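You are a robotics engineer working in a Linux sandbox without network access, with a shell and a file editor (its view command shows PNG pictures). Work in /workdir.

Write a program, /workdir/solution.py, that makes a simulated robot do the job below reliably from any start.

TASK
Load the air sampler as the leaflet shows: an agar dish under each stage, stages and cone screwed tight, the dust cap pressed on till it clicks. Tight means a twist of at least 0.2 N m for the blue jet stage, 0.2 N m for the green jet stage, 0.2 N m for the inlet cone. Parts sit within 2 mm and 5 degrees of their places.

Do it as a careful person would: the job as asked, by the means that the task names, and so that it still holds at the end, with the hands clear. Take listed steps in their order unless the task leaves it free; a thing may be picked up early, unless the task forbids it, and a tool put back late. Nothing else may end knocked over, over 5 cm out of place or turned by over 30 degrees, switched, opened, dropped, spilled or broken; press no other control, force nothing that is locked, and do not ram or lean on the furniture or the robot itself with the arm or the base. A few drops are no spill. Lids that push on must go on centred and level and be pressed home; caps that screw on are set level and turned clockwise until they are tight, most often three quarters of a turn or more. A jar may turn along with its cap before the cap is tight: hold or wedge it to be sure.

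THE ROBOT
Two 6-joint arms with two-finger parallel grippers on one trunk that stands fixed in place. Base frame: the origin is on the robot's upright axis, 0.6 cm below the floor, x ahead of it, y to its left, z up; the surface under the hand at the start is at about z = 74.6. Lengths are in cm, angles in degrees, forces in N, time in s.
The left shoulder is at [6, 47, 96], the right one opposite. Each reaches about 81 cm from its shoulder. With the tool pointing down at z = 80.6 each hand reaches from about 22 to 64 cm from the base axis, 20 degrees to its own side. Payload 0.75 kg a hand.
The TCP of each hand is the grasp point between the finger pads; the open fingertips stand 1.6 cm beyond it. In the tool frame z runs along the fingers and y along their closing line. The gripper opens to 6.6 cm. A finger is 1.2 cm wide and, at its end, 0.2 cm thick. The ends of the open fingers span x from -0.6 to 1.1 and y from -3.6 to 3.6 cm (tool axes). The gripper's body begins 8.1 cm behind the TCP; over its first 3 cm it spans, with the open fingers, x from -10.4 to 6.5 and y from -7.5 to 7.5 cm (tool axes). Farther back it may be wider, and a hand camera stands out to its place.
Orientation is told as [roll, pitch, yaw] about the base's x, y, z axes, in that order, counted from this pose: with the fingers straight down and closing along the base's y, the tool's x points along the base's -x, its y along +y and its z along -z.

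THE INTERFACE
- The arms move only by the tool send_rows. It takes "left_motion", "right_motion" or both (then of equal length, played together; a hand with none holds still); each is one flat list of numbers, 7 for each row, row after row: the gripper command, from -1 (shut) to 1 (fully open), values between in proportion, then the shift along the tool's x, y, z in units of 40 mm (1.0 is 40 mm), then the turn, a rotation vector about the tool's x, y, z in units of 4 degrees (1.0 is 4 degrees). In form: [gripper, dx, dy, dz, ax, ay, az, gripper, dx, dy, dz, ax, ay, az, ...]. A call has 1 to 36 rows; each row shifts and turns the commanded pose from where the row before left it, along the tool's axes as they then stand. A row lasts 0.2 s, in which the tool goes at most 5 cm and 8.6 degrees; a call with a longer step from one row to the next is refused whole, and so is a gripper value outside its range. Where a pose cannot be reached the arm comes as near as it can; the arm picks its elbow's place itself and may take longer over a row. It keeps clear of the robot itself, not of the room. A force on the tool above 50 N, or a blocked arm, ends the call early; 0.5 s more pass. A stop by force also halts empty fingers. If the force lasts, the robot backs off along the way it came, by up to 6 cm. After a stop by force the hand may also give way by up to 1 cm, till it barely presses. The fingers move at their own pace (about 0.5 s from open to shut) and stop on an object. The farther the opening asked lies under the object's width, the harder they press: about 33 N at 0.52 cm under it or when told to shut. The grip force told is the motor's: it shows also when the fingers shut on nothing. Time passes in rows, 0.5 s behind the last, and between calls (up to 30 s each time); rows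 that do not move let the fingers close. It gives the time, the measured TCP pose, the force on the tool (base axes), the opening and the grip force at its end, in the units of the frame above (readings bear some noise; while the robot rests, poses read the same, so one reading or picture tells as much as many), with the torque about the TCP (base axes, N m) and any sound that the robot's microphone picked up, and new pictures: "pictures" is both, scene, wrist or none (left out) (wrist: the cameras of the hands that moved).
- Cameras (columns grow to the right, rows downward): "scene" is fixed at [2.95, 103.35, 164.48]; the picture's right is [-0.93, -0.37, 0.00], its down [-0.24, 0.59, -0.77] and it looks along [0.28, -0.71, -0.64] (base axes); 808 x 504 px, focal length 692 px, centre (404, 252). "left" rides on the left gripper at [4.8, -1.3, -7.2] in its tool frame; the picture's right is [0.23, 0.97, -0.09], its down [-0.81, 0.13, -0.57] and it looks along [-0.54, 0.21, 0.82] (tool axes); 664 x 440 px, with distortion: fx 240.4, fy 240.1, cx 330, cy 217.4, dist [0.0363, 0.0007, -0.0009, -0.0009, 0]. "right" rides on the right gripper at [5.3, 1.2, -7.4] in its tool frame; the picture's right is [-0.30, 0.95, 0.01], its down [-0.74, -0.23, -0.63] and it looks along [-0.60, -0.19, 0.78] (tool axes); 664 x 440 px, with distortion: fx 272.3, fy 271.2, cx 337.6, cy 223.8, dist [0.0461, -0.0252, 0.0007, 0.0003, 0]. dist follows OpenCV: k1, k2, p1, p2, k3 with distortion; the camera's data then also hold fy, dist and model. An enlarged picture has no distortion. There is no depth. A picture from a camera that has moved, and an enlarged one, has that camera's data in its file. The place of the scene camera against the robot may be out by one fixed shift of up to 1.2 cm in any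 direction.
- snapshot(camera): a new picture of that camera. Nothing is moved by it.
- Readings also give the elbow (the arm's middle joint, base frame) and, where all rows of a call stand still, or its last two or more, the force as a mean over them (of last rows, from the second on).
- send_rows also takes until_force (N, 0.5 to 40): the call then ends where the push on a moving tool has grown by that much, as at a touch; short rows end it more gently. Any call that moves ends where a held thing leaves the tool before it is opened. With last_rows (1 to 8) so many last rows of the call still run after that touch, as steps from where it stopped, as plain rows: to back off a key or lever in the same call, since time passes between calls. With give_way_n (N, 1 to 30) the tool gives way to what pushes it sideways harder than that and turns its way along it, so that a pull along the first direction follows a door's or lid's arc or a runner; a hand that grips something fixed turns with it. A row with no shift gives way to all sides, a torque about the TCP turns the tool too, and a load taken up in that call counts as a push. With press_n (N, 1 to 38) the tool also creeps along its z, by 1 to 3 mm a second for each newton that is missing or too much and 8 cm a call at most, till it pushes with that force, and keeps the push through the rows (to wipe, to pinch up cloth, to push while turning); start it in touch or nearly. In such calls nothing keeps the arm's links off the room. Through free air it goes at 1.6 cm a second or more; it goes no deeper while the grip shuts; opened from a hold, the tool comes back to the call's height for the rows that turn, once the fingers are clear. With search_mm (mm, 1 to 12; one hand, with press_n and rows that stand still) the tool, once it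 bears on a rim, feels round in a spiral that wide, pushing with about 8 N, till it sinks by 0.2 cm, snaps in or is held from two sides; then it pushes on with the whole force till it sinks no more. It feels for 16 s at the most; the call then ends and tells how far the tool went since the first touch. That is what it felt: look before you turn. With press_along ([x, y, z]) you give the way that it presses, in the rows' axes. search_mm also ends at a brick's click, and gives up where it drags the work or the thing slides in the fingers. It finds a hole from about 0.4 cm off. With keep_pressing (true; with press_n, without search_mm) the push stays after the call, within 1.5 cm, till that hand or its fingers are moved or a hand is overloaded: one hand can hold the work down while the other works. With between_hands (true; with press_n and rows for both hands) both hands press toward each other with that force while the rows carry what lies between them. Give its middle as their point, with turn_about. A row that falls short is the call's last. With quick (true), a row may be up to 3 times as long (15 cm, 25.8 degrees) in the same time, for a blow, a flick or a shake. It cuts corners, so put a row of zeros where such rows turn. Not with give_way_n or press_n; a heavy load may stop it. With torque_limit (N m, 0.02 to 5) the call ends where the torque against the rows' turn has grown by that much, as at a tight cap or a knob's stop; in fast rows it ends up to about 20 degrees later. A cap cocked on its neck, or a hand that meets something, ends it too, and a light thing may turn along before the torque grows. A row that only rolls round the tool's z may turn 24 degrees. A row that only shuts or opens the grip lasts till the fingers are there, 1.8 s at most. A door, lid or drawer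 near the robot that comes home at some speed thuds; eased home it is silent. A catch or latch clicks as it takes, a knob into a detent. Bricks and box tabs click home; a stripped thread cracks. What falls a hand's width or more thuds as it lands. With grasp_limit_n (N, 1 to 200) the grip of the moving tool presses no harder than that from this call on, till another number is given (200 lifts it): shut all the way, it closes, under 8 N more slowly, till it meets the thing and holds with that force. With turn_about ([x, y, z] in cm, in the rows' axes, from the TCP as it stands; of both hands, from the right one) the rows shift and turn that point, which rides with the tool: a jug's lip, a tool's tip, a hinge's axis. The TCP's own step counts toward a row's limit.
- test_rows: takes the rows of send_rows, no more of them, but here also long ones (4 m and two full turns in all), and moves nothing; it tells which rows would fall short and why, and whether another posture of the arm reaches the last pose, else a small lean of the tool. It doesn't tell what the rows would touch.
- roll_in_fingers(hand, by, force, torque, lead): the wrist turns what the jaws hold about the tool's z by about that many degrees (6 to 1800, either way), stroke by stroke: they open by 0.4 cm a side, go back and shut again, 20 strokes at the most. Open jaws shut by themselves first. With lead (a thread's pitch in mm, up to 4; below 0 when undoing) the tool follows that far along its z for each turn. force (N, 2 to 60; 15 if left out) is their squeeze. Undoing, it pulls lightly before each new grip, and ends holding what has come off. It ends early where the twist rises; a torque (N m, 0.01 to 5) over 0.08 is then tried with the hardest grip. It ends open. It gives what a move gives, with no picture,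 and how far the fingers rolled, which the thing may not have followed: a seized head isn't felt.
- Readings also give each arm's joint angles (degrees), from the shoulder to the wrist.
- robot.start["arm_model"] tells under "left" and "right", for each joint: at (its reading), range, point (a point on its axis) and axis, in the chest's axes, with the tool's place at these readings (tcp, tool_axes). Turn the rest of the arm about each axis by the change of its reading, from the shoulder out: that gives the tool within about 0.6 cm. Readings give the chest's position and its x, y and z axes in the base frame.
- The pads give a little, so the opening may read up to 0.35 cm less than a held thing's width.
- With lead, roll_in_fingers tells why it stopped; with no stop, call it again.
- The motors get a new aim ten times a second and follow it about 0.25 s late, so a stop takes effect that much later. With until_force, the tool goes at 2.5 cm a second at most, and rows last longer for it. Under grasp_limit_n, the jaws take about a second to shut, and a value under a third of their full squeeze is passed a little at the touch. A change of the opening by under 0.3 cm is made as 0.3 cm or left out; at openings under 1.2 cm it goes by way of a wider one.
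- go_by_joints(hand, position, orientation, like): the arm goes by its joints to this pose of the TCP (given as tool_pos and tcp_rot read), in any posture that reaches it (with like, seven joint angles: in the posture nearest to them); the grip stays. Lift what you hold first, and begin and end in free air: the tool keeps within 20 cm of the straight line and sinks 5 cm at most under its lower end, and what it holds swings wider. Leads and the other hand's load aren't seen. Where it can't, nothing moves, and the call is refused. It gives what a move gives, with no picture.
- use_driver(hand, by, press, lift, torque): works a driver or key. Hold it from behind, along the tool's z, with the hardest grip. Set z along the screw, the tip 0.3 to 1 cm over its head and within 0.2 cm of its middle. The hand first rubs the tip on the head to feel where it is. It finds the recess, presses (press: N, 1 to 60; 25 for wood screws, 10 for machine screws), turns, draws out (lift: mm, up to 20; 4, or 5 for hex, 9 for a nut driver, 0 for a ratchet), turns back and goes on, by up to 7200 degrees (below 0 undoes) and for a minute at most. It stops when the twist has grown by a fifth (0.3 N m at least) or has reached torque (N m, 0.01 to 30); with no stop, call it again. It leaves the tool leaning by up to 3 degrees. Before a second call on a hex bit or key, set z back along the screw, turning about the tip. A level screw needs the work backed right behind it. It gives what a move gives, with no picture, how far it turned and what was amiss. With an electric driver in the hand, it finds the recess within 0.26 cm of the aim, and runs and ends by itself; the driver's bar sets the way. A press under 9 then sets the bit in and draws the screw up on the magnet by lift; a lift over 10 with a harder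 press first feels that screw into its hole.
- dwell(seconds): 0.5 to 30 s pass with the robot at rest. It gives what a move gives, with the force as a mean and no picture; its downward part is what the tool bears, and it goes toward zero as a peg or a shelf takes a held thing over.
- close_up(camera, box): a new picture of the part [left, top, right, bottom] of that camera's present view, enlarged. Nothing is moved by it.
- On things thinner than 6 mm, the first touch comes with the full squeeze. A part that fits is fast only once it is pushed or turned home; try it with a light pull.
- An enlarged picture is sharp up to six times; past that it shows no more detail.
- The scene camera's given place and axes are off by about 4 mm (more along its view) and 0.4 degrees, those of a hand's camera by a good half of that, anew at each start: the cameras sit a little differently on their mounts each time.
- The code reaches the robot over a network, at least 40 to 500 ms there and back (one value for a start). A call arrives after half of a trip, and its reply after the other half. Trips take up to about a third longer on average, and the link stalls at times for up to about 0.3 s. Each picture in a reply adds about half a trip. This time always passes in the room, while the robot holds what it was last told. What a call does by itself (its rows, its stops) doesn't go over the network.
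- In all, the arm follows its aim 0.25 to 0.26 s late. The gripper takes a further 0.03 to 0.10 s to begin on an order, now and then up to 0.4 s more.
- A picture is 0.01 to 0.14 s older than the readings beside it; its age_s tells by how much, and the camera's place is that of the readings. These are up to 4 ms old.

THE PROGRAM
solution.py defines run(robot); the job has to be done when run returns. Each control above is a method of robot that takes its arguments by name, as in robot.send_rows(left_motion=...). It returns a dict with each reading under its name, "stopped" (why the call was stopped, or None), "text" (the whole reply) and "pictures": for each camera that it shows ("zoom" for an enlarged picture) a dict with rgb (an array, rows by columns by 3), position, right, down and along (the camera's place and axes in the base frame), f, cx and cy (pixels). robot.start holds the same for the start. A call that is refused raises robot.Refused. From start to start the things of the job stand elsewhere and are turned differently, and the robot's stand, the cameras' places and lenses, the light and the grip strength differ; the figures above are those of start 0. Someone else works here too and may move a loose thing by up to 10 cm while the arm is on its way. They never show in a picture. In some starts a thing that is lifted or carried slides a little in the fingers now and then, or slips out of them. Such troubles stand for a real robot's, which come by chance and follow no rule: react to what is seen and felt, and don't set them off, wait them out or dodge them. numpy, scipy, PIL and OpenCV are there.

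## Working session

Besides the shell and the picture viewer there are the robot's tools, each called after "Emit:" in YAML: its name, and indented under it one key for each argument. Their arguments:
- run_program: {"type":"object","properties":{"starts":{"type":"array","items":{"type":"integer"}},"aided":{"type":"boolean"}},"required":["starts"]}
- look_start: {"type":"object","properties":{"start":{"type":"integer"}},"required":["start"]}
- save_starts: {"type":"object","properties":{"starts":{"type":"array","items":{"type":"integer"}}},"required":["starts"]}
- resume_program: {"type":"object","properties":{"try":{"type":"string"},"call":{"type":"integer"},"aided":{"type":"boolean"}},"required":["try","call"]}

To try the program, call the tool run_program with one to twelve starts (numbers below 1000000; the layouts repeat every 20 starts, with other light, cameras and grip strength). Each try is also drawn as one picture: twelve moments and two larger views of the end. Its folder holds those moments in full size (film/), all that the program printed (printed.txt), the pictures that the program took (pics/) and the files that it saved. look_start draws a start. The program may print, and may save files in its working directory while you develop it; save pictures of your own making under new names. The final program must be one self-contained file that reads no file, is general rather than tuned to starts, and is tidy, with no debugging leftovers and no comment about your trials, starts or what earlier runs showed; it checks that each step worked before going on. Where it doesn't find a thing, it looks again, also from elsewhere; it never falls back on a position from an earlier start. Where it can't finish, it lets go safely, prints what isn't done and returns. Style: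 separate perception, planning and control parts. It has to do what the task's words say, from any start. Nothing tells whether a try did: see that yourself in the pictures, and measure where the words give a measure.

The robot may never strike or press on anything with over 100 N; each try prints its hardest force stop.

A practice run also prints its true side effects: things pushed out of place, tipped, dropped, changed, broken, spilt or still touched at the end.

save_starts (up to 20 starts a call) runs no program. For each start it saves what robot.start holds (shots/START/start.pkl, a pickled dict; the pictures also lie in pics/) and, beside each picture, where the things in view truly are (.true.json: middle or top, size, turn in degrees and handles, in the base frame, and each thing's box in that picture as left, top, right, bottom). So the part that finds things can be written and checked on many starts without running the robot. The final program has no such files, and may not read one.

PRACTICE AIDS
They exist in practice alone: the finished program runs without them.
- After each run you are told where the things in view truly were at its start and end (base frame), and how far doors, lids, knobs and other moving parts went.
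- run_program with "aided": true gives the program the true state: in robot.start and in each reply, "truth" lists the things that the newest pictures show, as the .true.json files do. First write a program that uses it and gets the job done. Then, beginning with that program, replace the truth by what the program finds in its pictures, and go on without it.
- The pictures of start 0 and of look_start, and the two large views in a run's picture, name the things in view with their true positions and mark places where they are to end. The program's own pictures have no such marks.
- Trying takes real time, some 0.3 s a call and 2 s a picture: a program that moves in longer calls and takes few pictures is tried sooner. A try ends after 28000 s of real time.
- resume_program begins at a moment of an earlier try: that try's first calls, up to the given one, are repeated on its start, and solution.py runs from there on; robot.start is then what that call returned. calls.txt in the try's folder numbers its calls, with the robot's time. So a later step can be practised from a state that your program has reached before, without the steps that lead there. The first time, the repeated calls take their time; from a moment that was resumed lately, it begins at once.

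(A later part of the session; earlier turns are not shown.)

Emit:
run_program:
  starts: [6,12]
  aided: true

```text
start 6: the program ran to its end; ended at 204 s after 128 calls; force stops 0; side effects: none; picture: runs/006_start6/film.png
truly, at the start (base frame, cm): red agar dish middle [56.3, 22.9, 74.6], turned -54.0 degrees; brown agar dish middle [57.0, 33.5, 74.6], turned 168.0 degrees; yellow agar dish middle [49.3, 34.1, 74.6], turned -138.0 degrees; blue jet stage middle [33.7, 2.7, 75.8], turned -148.0 degrees; green jet stage middle [32.6, 19.1, 75.8], turned 118.0 degrees; inlet cone middle [51.5, -6.1, 76.8], turned 56.0 degrees; orange dust cap middle [43.2, -3.1, 74.7], turned -32.0 degrees
truly, at the end (base frame, cm): red agar dish middle [56.3, 22.9, 74.6], turned -54.0 degrees; brown agar dish middle [57.0, 33.5, 74.6], turned 168.0 degrees; yellow agar dish middle [47.0, 14.9, 82.2], turned -160.0 degrees; blue jet stage middle [33.7, 2.7, 75.8], turned -148.0 degrees; green jet stage middle [46.9, 15.0, 82.9], turned 91.0 degrees; inlet cone middle [51.5, -6.1, 76.8], turned 56.0 degrees; orange dust cap middle [43.2, -3.1, 74.7], turned -32.0 degrees; leaflet middle [80.0, 14.9, 86.3], turned -87.0 degrees
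-0.04 -0.01  0.01] [ 0.02 -0.01]
   settle False 8 [-0.19 -0.17 -0.06]
obs 0.90 0.86 vs guess [-0.05 -0.08  0.01] vs seat [-0.26 -0.27  1.65] tilt [0.58 0.59] base [-0.03 -0.   -0.01] [0.14 0.05]
   settle True 1 [ 0.02 -0.01  0.03]
obs 0.90 0.86 vs guess [-0.01 -0.06  0.02] vs seat [ 0.02 -0.05  1.75] tilt [-0.12 -0.25] base [-0.04 -0.01  0.01] [0.12 0.  ]
    own 0.94 0.72 vs seat [ 0.03 -0.1   1.77] [ 0.02 -0.22] [0.23 0.03]
   settle True 7 [0.02 0.03 0.02]
obs 0.89 0.80 vs guess [-0.04  0.02 -0.04] vs seat [-0.03  0.06  0.23] tilt [ 0.11 -0.11] base [-0.04  0.   -0.02] [0.3  0.21]
   settle False 8 [-0.1  -0.   -0.02]
obs 0.92 0.90 vs guess [ 0.03 -0.02 -0.01] vs seat [-0.08 -0.02  0.22] tilt [0.29 0.08] base [-0.02  0.03 -0.05] [0.37 0.19]
    own 0.93 0.53 vs seat [-0.08 -0.09  0.26] [0.45 0.12] [0.54 0.11]
#110 lower pinch [47.01 15.73 84.74] F [-1.9  3.6  2. ] T [0.11 0.19 0.04] w 5.96 12.6 hd 2.2
     foot-seat [-0.08  0.08 -0.18]
#111 lower pinch [46.98 15.73 84.62] F [ 2.9 -1.8  2.9] T [0.21 0.23 0.15] w 5.92 13.1 hd 2.3
     foot-seat [-0.11  0.07 -0.3 ]
#112 lower pinch [46.87 15.73 84.27] F [-1.6  1.7  2.8] T [0.16 0.26 0.14] w 5.92 12.9 hd 2.3
     foot-seat [-0.22  0.08 -0.65]
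   stage 0.86 [0.01 0.1  0.19] [-3.74 -0.5 ]
   #114 snapshot   ['taken']
   TRUTH [('blue ', [33.7, 2.7, 75.8], [73.9, 77.7], -148.0, 0), ('green', [46.8, 15.0, 83.1], [80.9, 85.3], 167.0, 4)]
#115 turn pinch [47.   15.79 83.98] F [ 12.1 -11.7  -4.7] T [0.29 0.22 0.06] w 5.92 11.7 hd -7.2
#116 turn pinch [47.   15.76 83.99] F [ 7.7 -6.9 -6.7] T [-0.06 -0.01 -0.01] w 5.92 16.4 hd -17.5
#117 turn pinch [46.93 15.72 83.98] F [ 13.1 -12.1  -5.1] T [0.3  0.21 0.03] w 5.88 16.4 hd -27.6
#118 turn pinch [46.91 15.68 83.99] F [ 14.5 -12.4  -6.4] T [0.21 0.19 0.  ] w 5.88 15.8 hd -37.4
   stage 0.88 [-0.03  0.1   0.  ] [-0.41  0.5 ]
#120 turn pinch [46.94 15.67 84.05] F [-9.4  5.1  0.9] T [-0.11 -0.27  0.02] w 5.88 15.8 hd -47.7
#121 turn pinch [46.89 15.61 84.08] F [-10.7   5.7  -1.2] T [-0.16 -0.36  0.08] w 5.88 15.8 hd -57.4
#122 turn pinch [46.89 15.52 84.13] F [-11.2   6.    0.3] T [-0.13 -0.34  0.11] w 5.88 15.6 hd -67.6
#123 turn pinch [46.91 15.54 84.17] F [-12.    5.9   1.6] T [-0.03 -0.32  0.1 ] w 5.88 15.5 hd -77.4
   stage 0.92 [ 0.    0.16 -0.01] [-0.48  0.56]
stage 0.9417085427135679 [-0.02  0.12 -0.06] [0.16 0.05]
   #128 snapshot   ['taken']
   TRUTH [('blue ', [33.7, 2.7, 75.8], [73.9, 77.7], -148.0, 0), ('green', [46.9, 15.0, 82.9], [81.0, 84.7], 91.0, 0)]

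start 12: the program crashed; ended at 52 s after 32 calls; force stops 2, the hardest at 80 N; side effects: air plate red is still touched; picture: runs/006_start12/film.png
truly, at the start (base frame, cm): brown agar dish middle [44.0, 14.2, 73.7], turned 109.0 degrees; yellow agar dish middle [57.4, 1.7, 73.7], turned 63.0 degrees; red agar dish middle [33.5, -1.4, 73.7], turned 146.0 degrees; blue jet stage middle [35.6, -27.0, 74.8], turned 22.0 degrees; green jet stage middle [46.5, -44.0, 74.8], turned 62.0 degrees; inlet cone middle [58.2, -19.4, 75.8], turned -20.0 degrees; orange dust cap middle [53.4, -35.9, 73.8], turned 31.0 degrees
truly, at the end (base frame, cm): brown agar dish middle [44.0, 14.2, 73.7], turned 109.0 degrees; yellow agar dish middle [57.4, 1.7, 73.7], turned 63.0 degrees; red agar dish middle [32.0, -3.7, 73.7], turned 152.0 degrees; blue jet stage middle [35.6, -27.0, 74.8], turned 22.0 degrees; green jet stage middle [46.5, -44.0, 74.8], turned 62.0 degrees; inlet cone middle [58.2, -19.4, 75.8], turned -20.0 degrees; orange dust cap middle [53.4, -35.9, 73.8], turned 31.0 degrees
1 -17.2] T [ 0.03  0.06 -0.14] w 4.92 10.5 hd 85.5
held 0.9411764705882353 [0.33 0.05 1.58] [-0.37  0.   -0.93] -> [ 0.43 -0.01  1.57] [-0.37  0.   -0.93]
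   #29 send_rows STOP stopped in row 6 (right hand): the arm was blocked; the commanded pose is now the measured one ['stops so far: 1', 'stopped in row 6 (right hand): the arm was blocked; the commanded pose is now the measured one']
   #30 send_rows STOP stopped in row 4 (right hand): the force on the tool passed its limit at 80 N (the readings are from after the stop); the commanded pose is now the measured one ['stops so far: 2, the hardest at 80 N', 'stopped in row 4 (right hand): the force on the tool passed its limit at 80 N (the readings are from after the stop); the commanded pose is now the measured one']
   #31 send_rows STOP stopped in row 4 (right hand): the force on the tool passed its limit at 80 N (the readings are from after the stop); the commanded pose is now the measured one ['stops so far: 3, the hardest at 80 N', 'stopped in row 4 (right hand): the force on the tool passed its limit at 80 N (the readings are from after the stop); the commanded pose is now the measured one']
Traceback (most recent call last):
  File "solution.py", line 792, in run
    try: _run0(robot)
         ~~~~~^^^^^^^
  File "solution.py", line 744, in run
    place(a, o, held, sock.at(1.6), sock, tilt, hd, .8)
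    ~~~~~^^^^^^^^^^^^^^^^^^^^^^^^^^^^^^^^^^^^^^^^^^^^^^
  File "solution.py", line 717, in place
    v = o.view(o.camera.box_round((guess.middle + base.middle) / 2, 6 if k == 0 else 4.5))
  File "solution.py", line 606, in view
    picture = self.link.enlarge(self.side, box)
  File "solution.py", line 522, in enlarge
    return self.call("close_up", camera=camera, box=box)["pictures"]["zoom"]
           ~~~~~~~~~^^^^^^^^^^^^^^^^^^^^^^^^^^^^^^^^^^^^
  File "solution.py", line 769, in call
    r = call0(self, name, **a); self.n = getattr(self, 'n', 0) + 1; NCALL[0] = self.n
  File "solution.py", line 517, in call
    reply = getattr(self.robot, name)(**arguments)
Refused: box must be a list of 4 entries
```

```bash
cd /workdir && ls -la . src dev runs && cat src/a_geometry.py
```

```text
.:
total 76
drwxr-xr-x  9 agent agent  4096 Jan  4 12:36 .
drwxr-xr-x 22 root  root   4096 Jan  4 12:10 ..
drwxr-xr-x  2 agent agent  4096 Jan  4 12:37 dev
drwxr-xr-x  2 agent agent  4096 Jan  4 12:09 pics
drwxr-xr-x 12 agent agent  4096 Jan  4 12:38 runs
drwxr-xr-x 22 agent agent  4096 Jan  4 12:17 shots
-rw-r--r--  1 agent agent 38559 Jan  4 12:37 solution.py
drwxr-xr-x  2 agent agent  4096 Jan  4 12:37 src
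drwxr-xr-x  3 agent agent  4096 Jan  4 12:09 start0
drwxr-xr-x  2 agent agent  4096 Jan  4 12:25 view

dev:
total 144432
drwxr-xr-x 2 agent agent     4096 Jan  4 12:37 .
drwxr-xr-x 9 agent agent     4096 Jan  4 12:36 ..
-rw-r--r-- 1 agent agent      802 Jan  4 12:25 an1.py
-rw-r--r-- 1 agent agent     1417 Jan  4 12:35 an2.py
-rw-r--r-- 1 agent agent     3231 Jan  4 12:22 base0.py
-rw-r--r-- 1 agent agent     6328 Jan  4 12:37 exp1.py
-rw-r--r-- 1 agent agent     2709 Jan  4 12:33 fing.py
-rw-r--r-- 1 agent agent     1637 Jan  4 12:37 hooks.py
-rw-r--r-- 1 agent agent      829 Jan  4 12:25 pl.py
-rw-r--r-- 1 agent agent 83174364 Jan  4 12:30 prof.pkl
-rw-r--r-- 1 agent agent      958 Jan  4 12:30 prof.py
-rw-r--r-- 1 agent agent 64647820 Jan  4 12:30 prof2.pkl
-rw-r--r-- 1 agent agent     3109 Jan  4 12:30 prof2.py
-rw-r--r-- 1 agent agent     1524 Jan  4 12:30 prof3.py
-rw-r--r-- 1 agent agent     1208 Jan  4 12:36 t_fit.py
-rw-r--r-- 1 agent agent      683 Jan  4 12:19 tm.py
-rw-r--r-- 1 agent agent     7304 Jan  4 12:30 vis0.py

runs:
total 48
drwxr-xr-x 12 agent agent 4096 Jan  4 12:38 .
drwxr-xr-x  9 agent agent 4096 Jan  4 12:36 ..
drwxr-xr-x  4 agent agent 4096 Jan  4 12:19 002_start12
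drwxr-xr-x  4 agent agent 4096 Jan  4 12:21 003_start1
drwxr-xr-x  4 agent agent 4096 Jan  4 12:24 004_start1
drwxr-xr-x  4 agent agent 4096 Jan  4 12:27 005_start12
drwxr-xr-x  4 agent agent 4096 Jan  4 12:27 005_start14
drwxr-xr-x  4 agent agent 4096 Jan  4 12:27 005_start16
drwxr-xr-x  4 agent agent 4096 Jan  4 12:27 005_start4
drwxr-xr-x  4 agent agent 4096 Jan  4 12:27 005_start6
drwxr-xr-x  4 agent agent 4096 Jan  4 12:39 006_start12
drwxr-xr-x  4 agent agent 4096 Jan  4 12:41 006_start6

src:
total 40
drwxr-xr-x 2 agent agent  4096 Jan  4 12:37 .
drwxr-xr-x 9 agent agent  4096 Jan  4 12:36 ..
-rw-r--r-- 1 agent agent 11048 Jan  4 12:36 a_geometry.py
-rw-r--r-- 1 agent agent 12202 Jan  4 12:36 b_fit.py
-rw-r--r-- 1 agent agent  7344 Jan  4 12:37 e_control.py
"""Loads the air sampler: three agar dishes, two jet stages, the inlet cone and the dust cap.

Lengths are in cm and angles in degrees. The file has five parts: geometry, perception,
planning, control, and the job that ties them together.
"""
import itertools
from dataclasses import dataclass, replace

import cv2
import numpy as np
from scipy.optimize import least_squares
from scipy.spatial.transform import Rotation

# ======================================================================================
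# Geometry: rigid motions, the arms' kinematics and the shapes of the parts
# ======================================================================================

X, Y, Z = np.eye(3)


def unit(v):
    return v / np.linalg.norm(v, axis=-1, keepdims=True)


def turn(vector):
    """The rotation matrix of a rotation vector."""
    return cv2.Rodrigues(np.radians(np.asarray(vector, float)))[0]


def turn_vector(matrix):
    return Rotation.from_matrix(matrix).as_rotvec(degrees=True)


def angle_between(a, b):
    return np.degrees(np.arctan2(np.linalg.norm(np.cross(a, b)), a @ b))


def turn_onto(a, b):
    """The least rotation that takes direction a to direction b."""
    return turn(unit(np.cross(a, b) + 1e-12) * angle_between(a, b))


def frame(axis, toward):
    """Rows x, y, z of a frame with z along the axis and x as near to `toward` as can be."""
    x = unit(toward - axis * (toward @ axis) + 1e-9)
    return np.array([x, np.cross(axis, x), axis])


def bearing(v):
    return np.degrees(np.arctan2(v[1], v[0]))


def flat_length(v):
    return np.hypot(v[..., 0], v[..., 1])


@dataclass(frozen=True)
class Pose:
    """The place of a tool and its axes (columns)."""
    pos: np.ndarray
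    axes: np.ndarray

    def to_world(self, points):
        return self.pos + points @ self.axes.T

    def to_tool(self, points):
        return (points - self.pos) @ self.axes

    def shifted(self, step):
        return Pose(self.pos + step, self.axes)

    def turned(self, rotation, about):
        return Pose(about + rotation @ (self.pos - about), rotation @ self.axes)

    def toward(self, other, share):
        rotation = turn(share * turn_vector(other.axes @ self.axes.T))
        return Pose(self.pos + share * (other.pos - self.pos), rotation @ self.axes)


TOOL_DOWN = np.diag([-1.0, 1.0, -1.0])
FULL_OPENING = 6.6
PINCH = np.array([0.39, 0.0, 1.6])      # midway between the fingertips, in the tool frame


def pinch_pose(point, heading, tilt):
    """Fingertips round a point, closing level, leaning from straight down toward the heading."""
    axes = turn(heading * Z) @ turn(-tilt * Y) @ TOOL_DOWN
    return Pose(point - axes @ PINCH, axes)


class Linkage:
    """An arm's six joints: waist, shoulder, elbow, forearm roll, wrist pitch and wrist roll."""
    UPPER_ARM, FOREARM, HAND, CRANK = 30.585, 30.0, 19.975, 11.227

    def __init__(self, model, chest):
        self.shoulder = np.array(chest) + model["point"][1]
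        self.sense = np.sign(model["axis"][0][2])
        self.limits = np.delete(np.array(model["range"]), 2, axis=0)

    def chain(self, q):
        """The elbow, the wrist and the tool's pose at these joint angles."""
        waist = turn(self.sense * q[0] * Z)
        elbow = self.shoulder + self.UPPER_ARM * (waist @ turn((q[1] + self.CRANK) * Y))[:, 2]
        forearm = waist @ turn((q[1] + q[2]) * Y)
        wrist = elbow + self.FOREARM * forearm[:, 2]
        axes = forearm @ turn(self.sense * q[3] * Z) @ turn(q[4] * Y) @ turn(self.sense * q[5] * Z)
        return elbow, wrist, Pose(wrist + self.HAND * axes[:, 2], axes)

    def pose(self, q):
        return self.chain(q)[2]

    def spare_reach(self, pose):
        wrist = pose.pos - self.HAND * pose.axes[:, 2]
        return self.UPPER_ARM + self.FOREARM - np.linalg.norm(wrist - self.shoulder)

    def joints(self, pose):
        """The joint angles for a pose, elbow up; beyond reach, those of the stretched arm."""
        wrist = pose.pos - self.HAND * pose.axes[:, 2] - self.shoulder
        span, a, b = np.linalg.norm(wrist), self.UPPER_ARM, self.FOREARM
        cosines = [(span ** 2 - a * a - b * b) / (2 * a * b), wrist[2] / span,
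                   (span ** 2 + a * a - b * b) / (2 * a * span)]
        bend, slope, lift = np.degrees(np.arccos(np.clip(cosines, -1, 1)))
        forearm = turn(bearing(wrist) * Z) @ turn((slope - lift + bend) * Y)
        m = forearm.T @ pose.axes
        pitch = np.degrees(np.arccos(np.clip(m[2, 2], -1, 1)))
        return np.array([self.sense * bearing(wrist), slope - lift - self.CRANK, bend + self.CRANK,
                         self.sense * bearing(m[:, 2]), pitch, self.sense * bearing([-m[2, 0], m[2, 1]])])


@dataclass(frozen=True)
class Shape:
    """A round part of nominal size, by radii and by heights over its foot."""
    radius: float
    height: float
    grip_radius: float
    grip_height: float
    rings: tuple        # sharp circular edges: (radius, height)
    walls: tuple        # outer walls: (lower radius, upper radius, lower height, upper height)
    solids: tuple       # what blocks the sight: (inner radius, then as for a wall)


def necked(top):
    """A drum that ends in the threaded neck with the recess for a dish."""
    ledge, floor = top - 0.8, top - 0.3
    return Shape(3.15, top, 2.8, top - 0.42,
                 rings=((2.705, top + .01), (2.8, top - .05), (2.572, top - .13), (2.57, floor),
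                        (2.81, floor - .01), (2.8, ledge), (3.115, ledge), (3.152, ledge - .05), (3.14, 0)),
                 walls=((3.148, 3.148, 0, ledge), (2.8, 2.8, ledge, top)),
                 solids=((0, 3.12, 3.12, 0, ledge), (0, 2.78, 2.78, 0, floor),
                         (2.58, 2.78, 2.78, 0, top - .14), (2.67, 2.77, 2.77, 0, top)))


SOCKET = necked(1.6)
STAGE = necked(3.5)
DISH = Shape(2.5, 1.3, 2.5, 0.78,
             rings=((2.482, 1.26), (2.377, 1.267), (2.37, .4), (2.511, 0)),
             walls=((2.505, 2.505, 0, 1.27),),
             solids=((0, 2.5, 2.5, 0, .4), (2.38, 2.5, 2.5, 0, 1.27)))
CONE = Shape(3.15, 5.4, 1.2, 4.7,
             rings=((1.161, 5.387), (1.205, 5.344), (.891, 5.384), (1.2, 4.21), (1.502, 4.184),
                    (3.156, 2.572), (3.151, 0)),
             walls=((3.16, 3.16, 0, 2.57), (3.156, 1.487, 2.57, 4.19), (1.2, 1.2, 4.2, 5.35)),
             solids=((0, 3.15, 3.15, 0, 2.6), (0, 3.2, 1.48, 2.5, 4.19), (0, 1.18, 1.18, 0, 5.37)))
CAP = Shape(1.5, 1.6, 1.5, 0.85,
            rings=((1.401, 1.588), (1.504, 1.487), (1.482, 0)),
            walls=((1.497, 1.497, 0, 1.49),),
            solids=((0, 1.49, 1.49, 0, 1.49), (0, 1.4, 1.4, 0, 1.59)))


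@dataclass(frozen=True)
class Body:
    """A shape at a place: the middle of its foot, its axis and its size against the nominal one."""
    shape: Shape
    foot: np.ndarray
    axis: np.ndarray
    scale: float

    def at(self, height):
        """The point on the axis at a nominal height."""
        return self.foot + self.axis * height * self.scale

    @property
    def middle(self):
        return self.at(self.shape.height / 2)

    @property
    def grip_point(self):
        return self.at(self.shape.grip_height)

    @property
    def radius(self):
        return self.shape.radius * self.scale

    def shifted(self, step):
        return replace(self, foot=self.foot + step)

    def stacked(self, shape, height):
        """Another shape on the same axis, with its foot at a nominal height of this one."""
        return replace(self, shape=shape, foot=self.at(height))

    def in_tool(self, pose):
        return replace(self, foot=pose.to_tool(self.foot), axis=self.axis @ pose.axes)

    def in_world(self, pose):
        return replace(self, foot=pose.to_world(self.foot), axis=pose.axes @ self.axis)

    def contains(self, points, skin=0.03):
        d = (points - self.foot) / self.scale
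        z = d @ self.axis
        r = np.sqrt(np.maximum((d * d).sum(-1) - z * z, 0))
        hit = np.zeros(z.shape, bool)
        for inner, r0, r1, z0, z1 in self.shape.solids:
            outer = r0 + (r1 - r0) * (z - z0) / (z1 - z0)
            hit |= (z > z0 + skin) & (z < z1 - skin) & (r < outer - skin) & (r >= inner + skin * (inner > 0))
        return hit

    def outline(self, eye, spacing):
        """Points and tangents of the sharp edges, and of the walls' contours as seen from the eye."""
        axes = frame(self.axis, eye - self.foot)
        out, _, up = axes @ (eye - self.foot) / self.scale
        points, tangents = [], []
        for r, z in self.shape.rings:
            t = np.linspace(-np.pi, np.pi, int(2 * np.pi * r / spacing), endpoint=False)
            points.append(np.c_[r * np.cos(t), r * np.sin(t), np.full_like(t, z)])
            tangents.append(np.c_[-np.sin(t), np.cos(t), np.zeros_like(t)])
        for (r0, r1, z0, z1), side in itertools.product(self.shape.walls, (1, -1)):
            cos = (r0 + (r1 - r0) * (up - z0) / (z1 - z0)) / out
            if abs(cos) < 1:
                spoke = np.array([cos, side * np.sqrt(1 - cos * cos), 0])
                low, high = r0 * spoke + z0 * Z, r1 * spoke + z1 * Z
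                count = max(2, int(1.5 * np.linalg.norm(high - low) / spacing))
                points.append(low + (np.arange(count)[:, None] + .5) / count * (high - low))
                tangents.append(np.tile(unit(high - low), (count, 1)))
        return self.foot + self.scale * np.vstack(points) @ axes, np.vstack(tangents) @ axes


@dataclass(frozen=True)
class Fingers:
    """The two wedge-shaped fingers of a tool."""
    pose: Pose
    opening: float
    TIP_BACK, TIP_FRONT, TIP_THICKNESS = -0.1, 0.885, 0.19
    BACK_SLOPE, FRONT_SLOPE, INNER_SLOPE, OUTER_SLOPE = -0.355, 0.205, 0.097, 0.432

    def contains(self, points, skin=0.1):
        x, y, z = np.moveaxis(self.pose.to_tool(points), -1, 0)
        rise, out = PINCH[2] - z, np.abs(y) - self.opening / 2
        return ((rise > -skin) & (rise < 7)
                & (x > self.TIP_BACK + self.BACK_SLOPE * rise - skin)
                & (x < self.TIP_FRONT + self.FRONT_SLOPE * rise + skin)
                & (out > self.INNER_SLOPE * rise - skin)
                & (out < self.TIP_THICKNESS + self.OUTER_SLOPE * rise + skin))

    def outline(self):
        """Points and tangents of the edges near the tips that the hand's own camera sees."""
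        points, tangents = [], []
        back = np.array([self.TIP_BACK, self.opening / 2, PINCH[2]])
        front = np.array([self.TIP_FRONT, self.opening / 2, PINCH[2]])
        edges = [(back, front - back), (back, 2 * np.array([self.BACK_SLOPE, self.INNER_SLOPE, -1])),
                 (front + self.TIP_THICKNESS * Y, 2 * np.array([self.FRONT_SLOPE, self.OUTER_SLOPE, -1]))]
        for (start, run_along), side in itertools.product(edges, (1, -1)):
            points.append((start + np.linspace(.12, .88, 14)[:, None] * run_along) * [1, side, 1])
            tangents.append(np.tile(unit(run_along) * [1, side, 1], (14, 1)))
        return self.pose.to_world(np.vstack(points)), np.vstack(tangents) @ self.pose.axes.T
```

```bash
cd /workdir && cat src/b_fit.py
```

```text
# ======================================================================================
# Perception: cameras, edge fitting, and finding the things on the bench
# ======================================================================================

@dataclass(frozen=True)
class Camera:
    eye: np.ndarray
    axes: np.ndarray        # rows: right, down, along
    focal: np.ndarray
    centre: np.ndarray
    size: np.ndarray        # columns, rows

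    @staticmethod
    def of(picture):
        u, _, vt = np.linalg.svd(np.array([picture["right"], picture["down"], picture["along"]], float))
        return Camera(np.array(picture["position"], float), u @ vt,
                      np.array([picture["f"], picture.get("fy", picture["f"])], float),
                      np.array([picture["cx"], picture["cy"]]) - 0.5, np.array(picture["rgb"].shape[1::-1]))

    def in_tool(self, pose):
        return replace(self, eye=pose.to_tool(self.eye), axes=self.axes @ pose.axes)

    def in_world(self, pose):
        return replace(self, eye=pose.to_world(self.eye), axes=self.axes @ pose.axes.T)

    def depth(self, points):
        return (points - self.eye) @ self.axes[2]

    def pixels_per_cm(self, point):
        return self.focal[0] / self.depth(point)

    def project(self, points):
        d = (points - self.eye) @ self.axes.T
        return d[..., :2] / np.maximum(d[..., 2:], 0.01) * self.focal + self.centre

    def project_edges(self, points, tangents):
        """The pixels of edge points and the edges' normals there."""
        pixels = self.project(points)
        along = unit(self.project(points + 0.01 * tangents) - pixels + 1e-12)
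        return pixels, np.stack([-along[..., 1], along[..., 0]], -1)

    def shows(self, points, border=0):
        pixels = self.project(points)
        return ((pixels >= border) & (pixels <= self.size - 1 - border)).all(-1)

    def on_level(self, pixel, height):
        """Where a pixel's line of sight meets a level plane."""
        ray = np.r_[(pixel - self.centre) / self.focal, 1] @ self.axes
        return self.eye + ray * (height - self.eye[2]) / min(ray[2], -1e-3)

    def box_round(self, point, radius):
        """The box of the picture that holds a ball, or None if its middle is out of view."""
        if self.depth(point) < 2 or not self.shows(point):
            return None
        right, down, _ = frame(unit(point - self.eye), self.axes[0])
        t = np.linspace(0, 2 * np.pi, 16)[:, None]
        rim = self.project(point + radius * (np.cos(t) * right + np.sin(t) * down))
        low, high = np.maximum(rim.min(0), 0), np.minimum(rim.max(0), self.size)
        extent = self.size * np.clip(((high - low) / self.size).max(), 1 / 7, 1)
        corner = np.clip((low + high - extent) / 2, 0, self.size - extent)
        return [int(round(v)) for v in (*corner, *(corner + extent))]


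class View:
    """An undistorted picture with its camera, and its edges sorted by direction."""
    DIRECTIONS = 12

    def __init__(self, rgb, camera):
        self.rgb, self.camera = rgb, camera
        self.smooth = cv2.GaussianBlur(16 * np.sqrt(rgb.astype(np.float32) + 12), (0, 0), 1.0)
        gx, gy = cv2.Sobel(self.smooth, -1, 1, 0), cv2.Sobel(self.smooth, -1, 0, 1)
        xx, yy, xy = (gx * gx).sum(2), (gy * gy).sum(2), (gx * gy).sum(2)
        angle = 0.5 * np.arctan2(2 * xy, xx - yy)
        strength = np.sqrt(0.5 * (xx + yy + np.hypot(xx - yy, 2 * xy)))
        self.grain = max(np.percentile(strength[rgb.min(2) < 250], 35), 1.5)
        dx, dy = ((8 * strength * f(angle)).astype(np.int16) for f in (np.cos, np.sin))
        edge = cv2.Canny(dx, dy, 8 * 3 * self.grain, 8 * 6 * self.grain, L2gradient=True) > 0
        n = self.DIRECTIONS
        slot = angle / np.pi * n
        blank = [~(edge & (np.abs((slot - k + n / 2) % n - n / 2) < 1.2)) for k in range(n)]
        self.gaps = np.array([cv2.distanceTransform(b.astype(np.uint8), cv2.DIST_L2, 3) for b in blank])
        self.gaps[:, [0, -1], :] = self.gaps[:, :, [0, -1]] = 30

    def gap_to_edge(self, pixels, normals):
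        """How many pixels lie between each pixel and the nearest edge with that normal."""
        slot = np.round(np.arctan2(normals[..., 1], normals[..., 0]) / np.pi * self.DIRECTIONS).astype(int)
        at = np.clip(pixels + 0.5, 0, self.camera.size - 1).astype(int)
        return self.gaps[slot % self.DIRECTIONS, at[..., 1], at[..., 0]]

    def step_to_edge(self, pixels, normals, reach):
        """The signed step along each normal to the likeliest edge, and a weight from 0 to 1."""
        t = np.arange(-reach - 1, reach + 1.01, 0.5)
        at = (pixels[:, None] + normals[:, None] * t[:, None]).astype(np.float32)
        strip = cv2.remap(self.smooth, at[..., 0], at[..., 1], cv2.INTER_CUBIC, borderMode=cv2.BORDER_REPLICATE)
        slope = 8 * np.linalg.norm(strip[:, 2:] - strip[:, :-2], axis=2) / self.grain
        t, before, peak, after = t[2:-2], slope[:, :-2], slope[:, 1:-1], slope[:, 2:]
        merit = ((peak >= before) & (peak > after) & (peak > 2)) * np.sqrt(np.minimum(peak, 12))
        best = (merit * np.exp(-2 * (t / reach) ** 2)).argmax(1)
        pick = np.arange(len(best)), best
        fine = 0.25 * (after - before)[pick] / np.maximum((2 * peak - before - after)[pick], 1e-6)
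        return t[best] + np.clip(fine, -.25, .25), (merit[pick] > 0) * np.minimum(peak[pick] / 6, 1)


@dataclass(frozen=True)
class Doubt:
    """How far a guess may be out: across the line of sight, along it, and in tilt."""
    across: float
    along: float
    tilt: float

    @property
    def spread(self):
        return np.array([self.across, self.across, self.along, self.tilt, self.tilt])


@dataclass(frozen=True)
class Match:
    body: Body
    quality: float      # the share of the outline in sight that lies on edges of the picture


class Sketch:
    """A body's visible outline in a picture, and how it moves with three shifts and two tilts."""
    SIGHT_STEPS = np.r_[np.geomspace(0.04, 1.0, 20), np.arange(1.15, 9, 0.15)]

    def __init__(self, camera, body, blockers, spacing):
        points, tangents = body.outline(camera.eye, spacing)
        sight = points[:, None] + unit(camera.eye - points)[:, None] * self.SIGHT_STEPS[:, None]
        facing = ~body.contains(sight).any(1)
        seen = facing & camera.shows(points, 3)
        for blocker in blockers:
            seen &= ~blocker.contains(sight).any(1)
        self.share_seen = seen.sum() / max(facing.sum(), 1)
        keep = seen if seen.sum() >= 10 else np.ones_like(seen)
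        points, tangents = points[keep], tangents[keep]
        self.body, self.pivot = body, points.mean(0)
        look = unit(self.pivot - camera.eye)
        self.shifts, self.hinges = frame(look, body.axis), frame(body.axis, look)[:2]
        self.pixels, self.normals = camera.project_edges(points, tangents)
        moves = list(self.shifts) + [np.radians(1) * np.cross(h, points - self.pivot) for h in self.hinges]
        self.slopes = np.array([(camera.project(points + 0.01 * m) - self.pixels) / 0.01 for m in moves])

    def moved(self, step):
        rotation = turn(step[3:] @ self.hinges)
        foot = self.pivot + rotation @ (self.body.foot - self.pivot) + step[:3] @ self.shifts
        return replace(self.body, foot=foot, axis=rotation @ self.body.axis)

    def step_to(self, other):
        return np.r_[self.shifts @ (other.middle - self.body.middle),
                     np.degrees(self.hinges @ np.cross(self.body.axis, other.axis))]

    def score(self, view, steps, tolerance):
        gaps = view.gap_to_edge(self.pixels + np.tensordot(steps, self.slopes, 1), self.normals)
        return (1 / (1 + (gaps / max(tolerance * view.camera.pixels_per_cm(self.pivot), 1)) ** 2)).mean(1)


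def rough_places(view, guess, doubt, blockers, count):
    """The best few distinct shifts of the guess, from a search over a grid."""
    sketch = Sketch(view.camera, guess, blockers, 0.45)
    pitch = max(0.12, doubt.across / 22)
    side = np.arange(-round(doubt.across / pitch), round(doubt.across / pitch) + 1) * pitch
    layers = int(round(doubt.along / (0.04 * view.camera.depth(guess.middle))))
    depths = np.arange(-layers, layers + 1) * doubt.along / (layers + 0.5)
    steps = np.stack(np.meshgrid(side, side, depths, [0], [0]), -1).reshape(-1, 5)
    scores = sketch.score(view, steps, 0.13)
    places = []
    while len(places) < count and scores.max() > 0:
        best = steps[scores.argmax()]
        places.append(sketch.moved(best))
        scores[flat_length(steps - best) < 0.3] = 0
    return places


def close_in(view, body, guess, doubt, blockers):
    """Narrows a rough place down by a random search that shrinks round its best samples."""
    random = np.random.default_rng(0)
    depth = view.camera.depth(body.middle)
    spread = np.diag(np.minimum(doubt.spread * 0.6, [.15, .15, .025 * depth, 90, 90]) ** 2)
    for tolerances in ((.12, .1), (.08, .06, .05, .04)):
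        sketch, best = Sketch(view.camera, body, blockers, 0.3), np.zeros(5)
        for tolerance in tolerances:
            steps = np.vstack([best, random.multivariate_normal(best, spread, 500)])
            stray = np.maximum(np.abs(steps - sketch.step_to(guess)) / doubt.spread - 1, 0)
            elite = steps[np.argsort(0.1 * (stray ** 2).sum(1) - sketch.score(view, steps, tolerance))[:20]]
            best = elite[0]
            spread = (elite - best).T @ (elite - best) / 24 + np.diag([.01, .01, .02, .1, .1]) ** 2
        body = sketch.moved(best)
    return body


def polish(view, body, guess, doubt, blockers):
    """Lays the outline on the nearest edges by robust least squares."""
    density = view.camera.pixels_per_cm(body.middle)
    prior = np.diag((4 / doubt.spread) ** 2)
    for tolerances in ((.06, .05), (.04, .03, .03)):
        sketch, step = Sketch(view.camera, body, blockers, 0.12), np.zeros(5)
        slopes = (sketch.slopes * sketch.normals).sum(-1).T
        for tolerance in tolerances:
            pixels = sketch.pixels + np.tensordot(step, sketch.slopes, 1)
            miss, trust = view.step_to_edge(pixels, sketch.normals, max(2.5, round(2 * tolerance * density)))
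            miss = miss + slopes @ step
            for _ in range(4):
                weight = trust / (1 + ((miss - slopes @ step) / max(tolerance * density, .7)) ** 2) ** 2
                step = np.linalg.solve(slopes.T @ (slopes * weight[:, None]) + prior,
                                       slopes.T @ (weight * miss) + prior @ sketch.step_to(guess))
        body = sketch.moved(step)
    gaps = view.gap_to_edge(sketch.pixels + np.tensordot(step, sketch.slopes, 1), sketch.normals)
    return Match(body, np.mean(gaps < max(0.045 * density, 1.5)) * min(1.0, sketch.share_seen / 0.35))


def fit_body(view, guess, doubt, blockers=()):
    """The place near a guess where the body's outline lies best on the picture's edges."""
    best = Match(guess, 0.0)
    for rough in rough_places(view, guess, doubt, blockers, 4):
        match = polish(view, close_in(view, rough, guess, doubt, blockers), guess, doubt, blockers)
        best = max(best, match, key=lambda m: m.quality)
        if best.quality > 0.9:
            break
    return best


def fit_fingers(view, fingers):
    """The shift that lays the fingers' outline on the picture's edges, and the share that fits."""
    points, tangents = fingers.outline()
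    _, normals = view.camera.project_edges(points, tangents)
    shift = np.zeros(3)
    for reach, tolerance in ((0.8, 4.0), (0.12, 1.5)):
        side = np.linspace(-reach, reach, 17)
        shifts = shift + np.stack(np.meshgrid(side, side, side), -1).reshape(-1, 3)
        gaps = view.gap_to_edge(view.camera.project(points + shifts[:, None]), normals)
        shift = shifts[(1 / (1 + (gaps / tolerance) ** 2)).mean(1).argmax()]
    pixels = view.camera.project(points + shift)
    miss, trust = view.step_to_edge(pixels, normals, 5)
    fit = least_squares(lambda s: trust * (((view.camera.project(points + s) - pixels) * normals).sum(1) - miss),
                        shift, loss="soft_l1")
    return fit.x, np.mean(view.gap_to_edge(view.camera.project(points + fit.x), normals) < 3)
```

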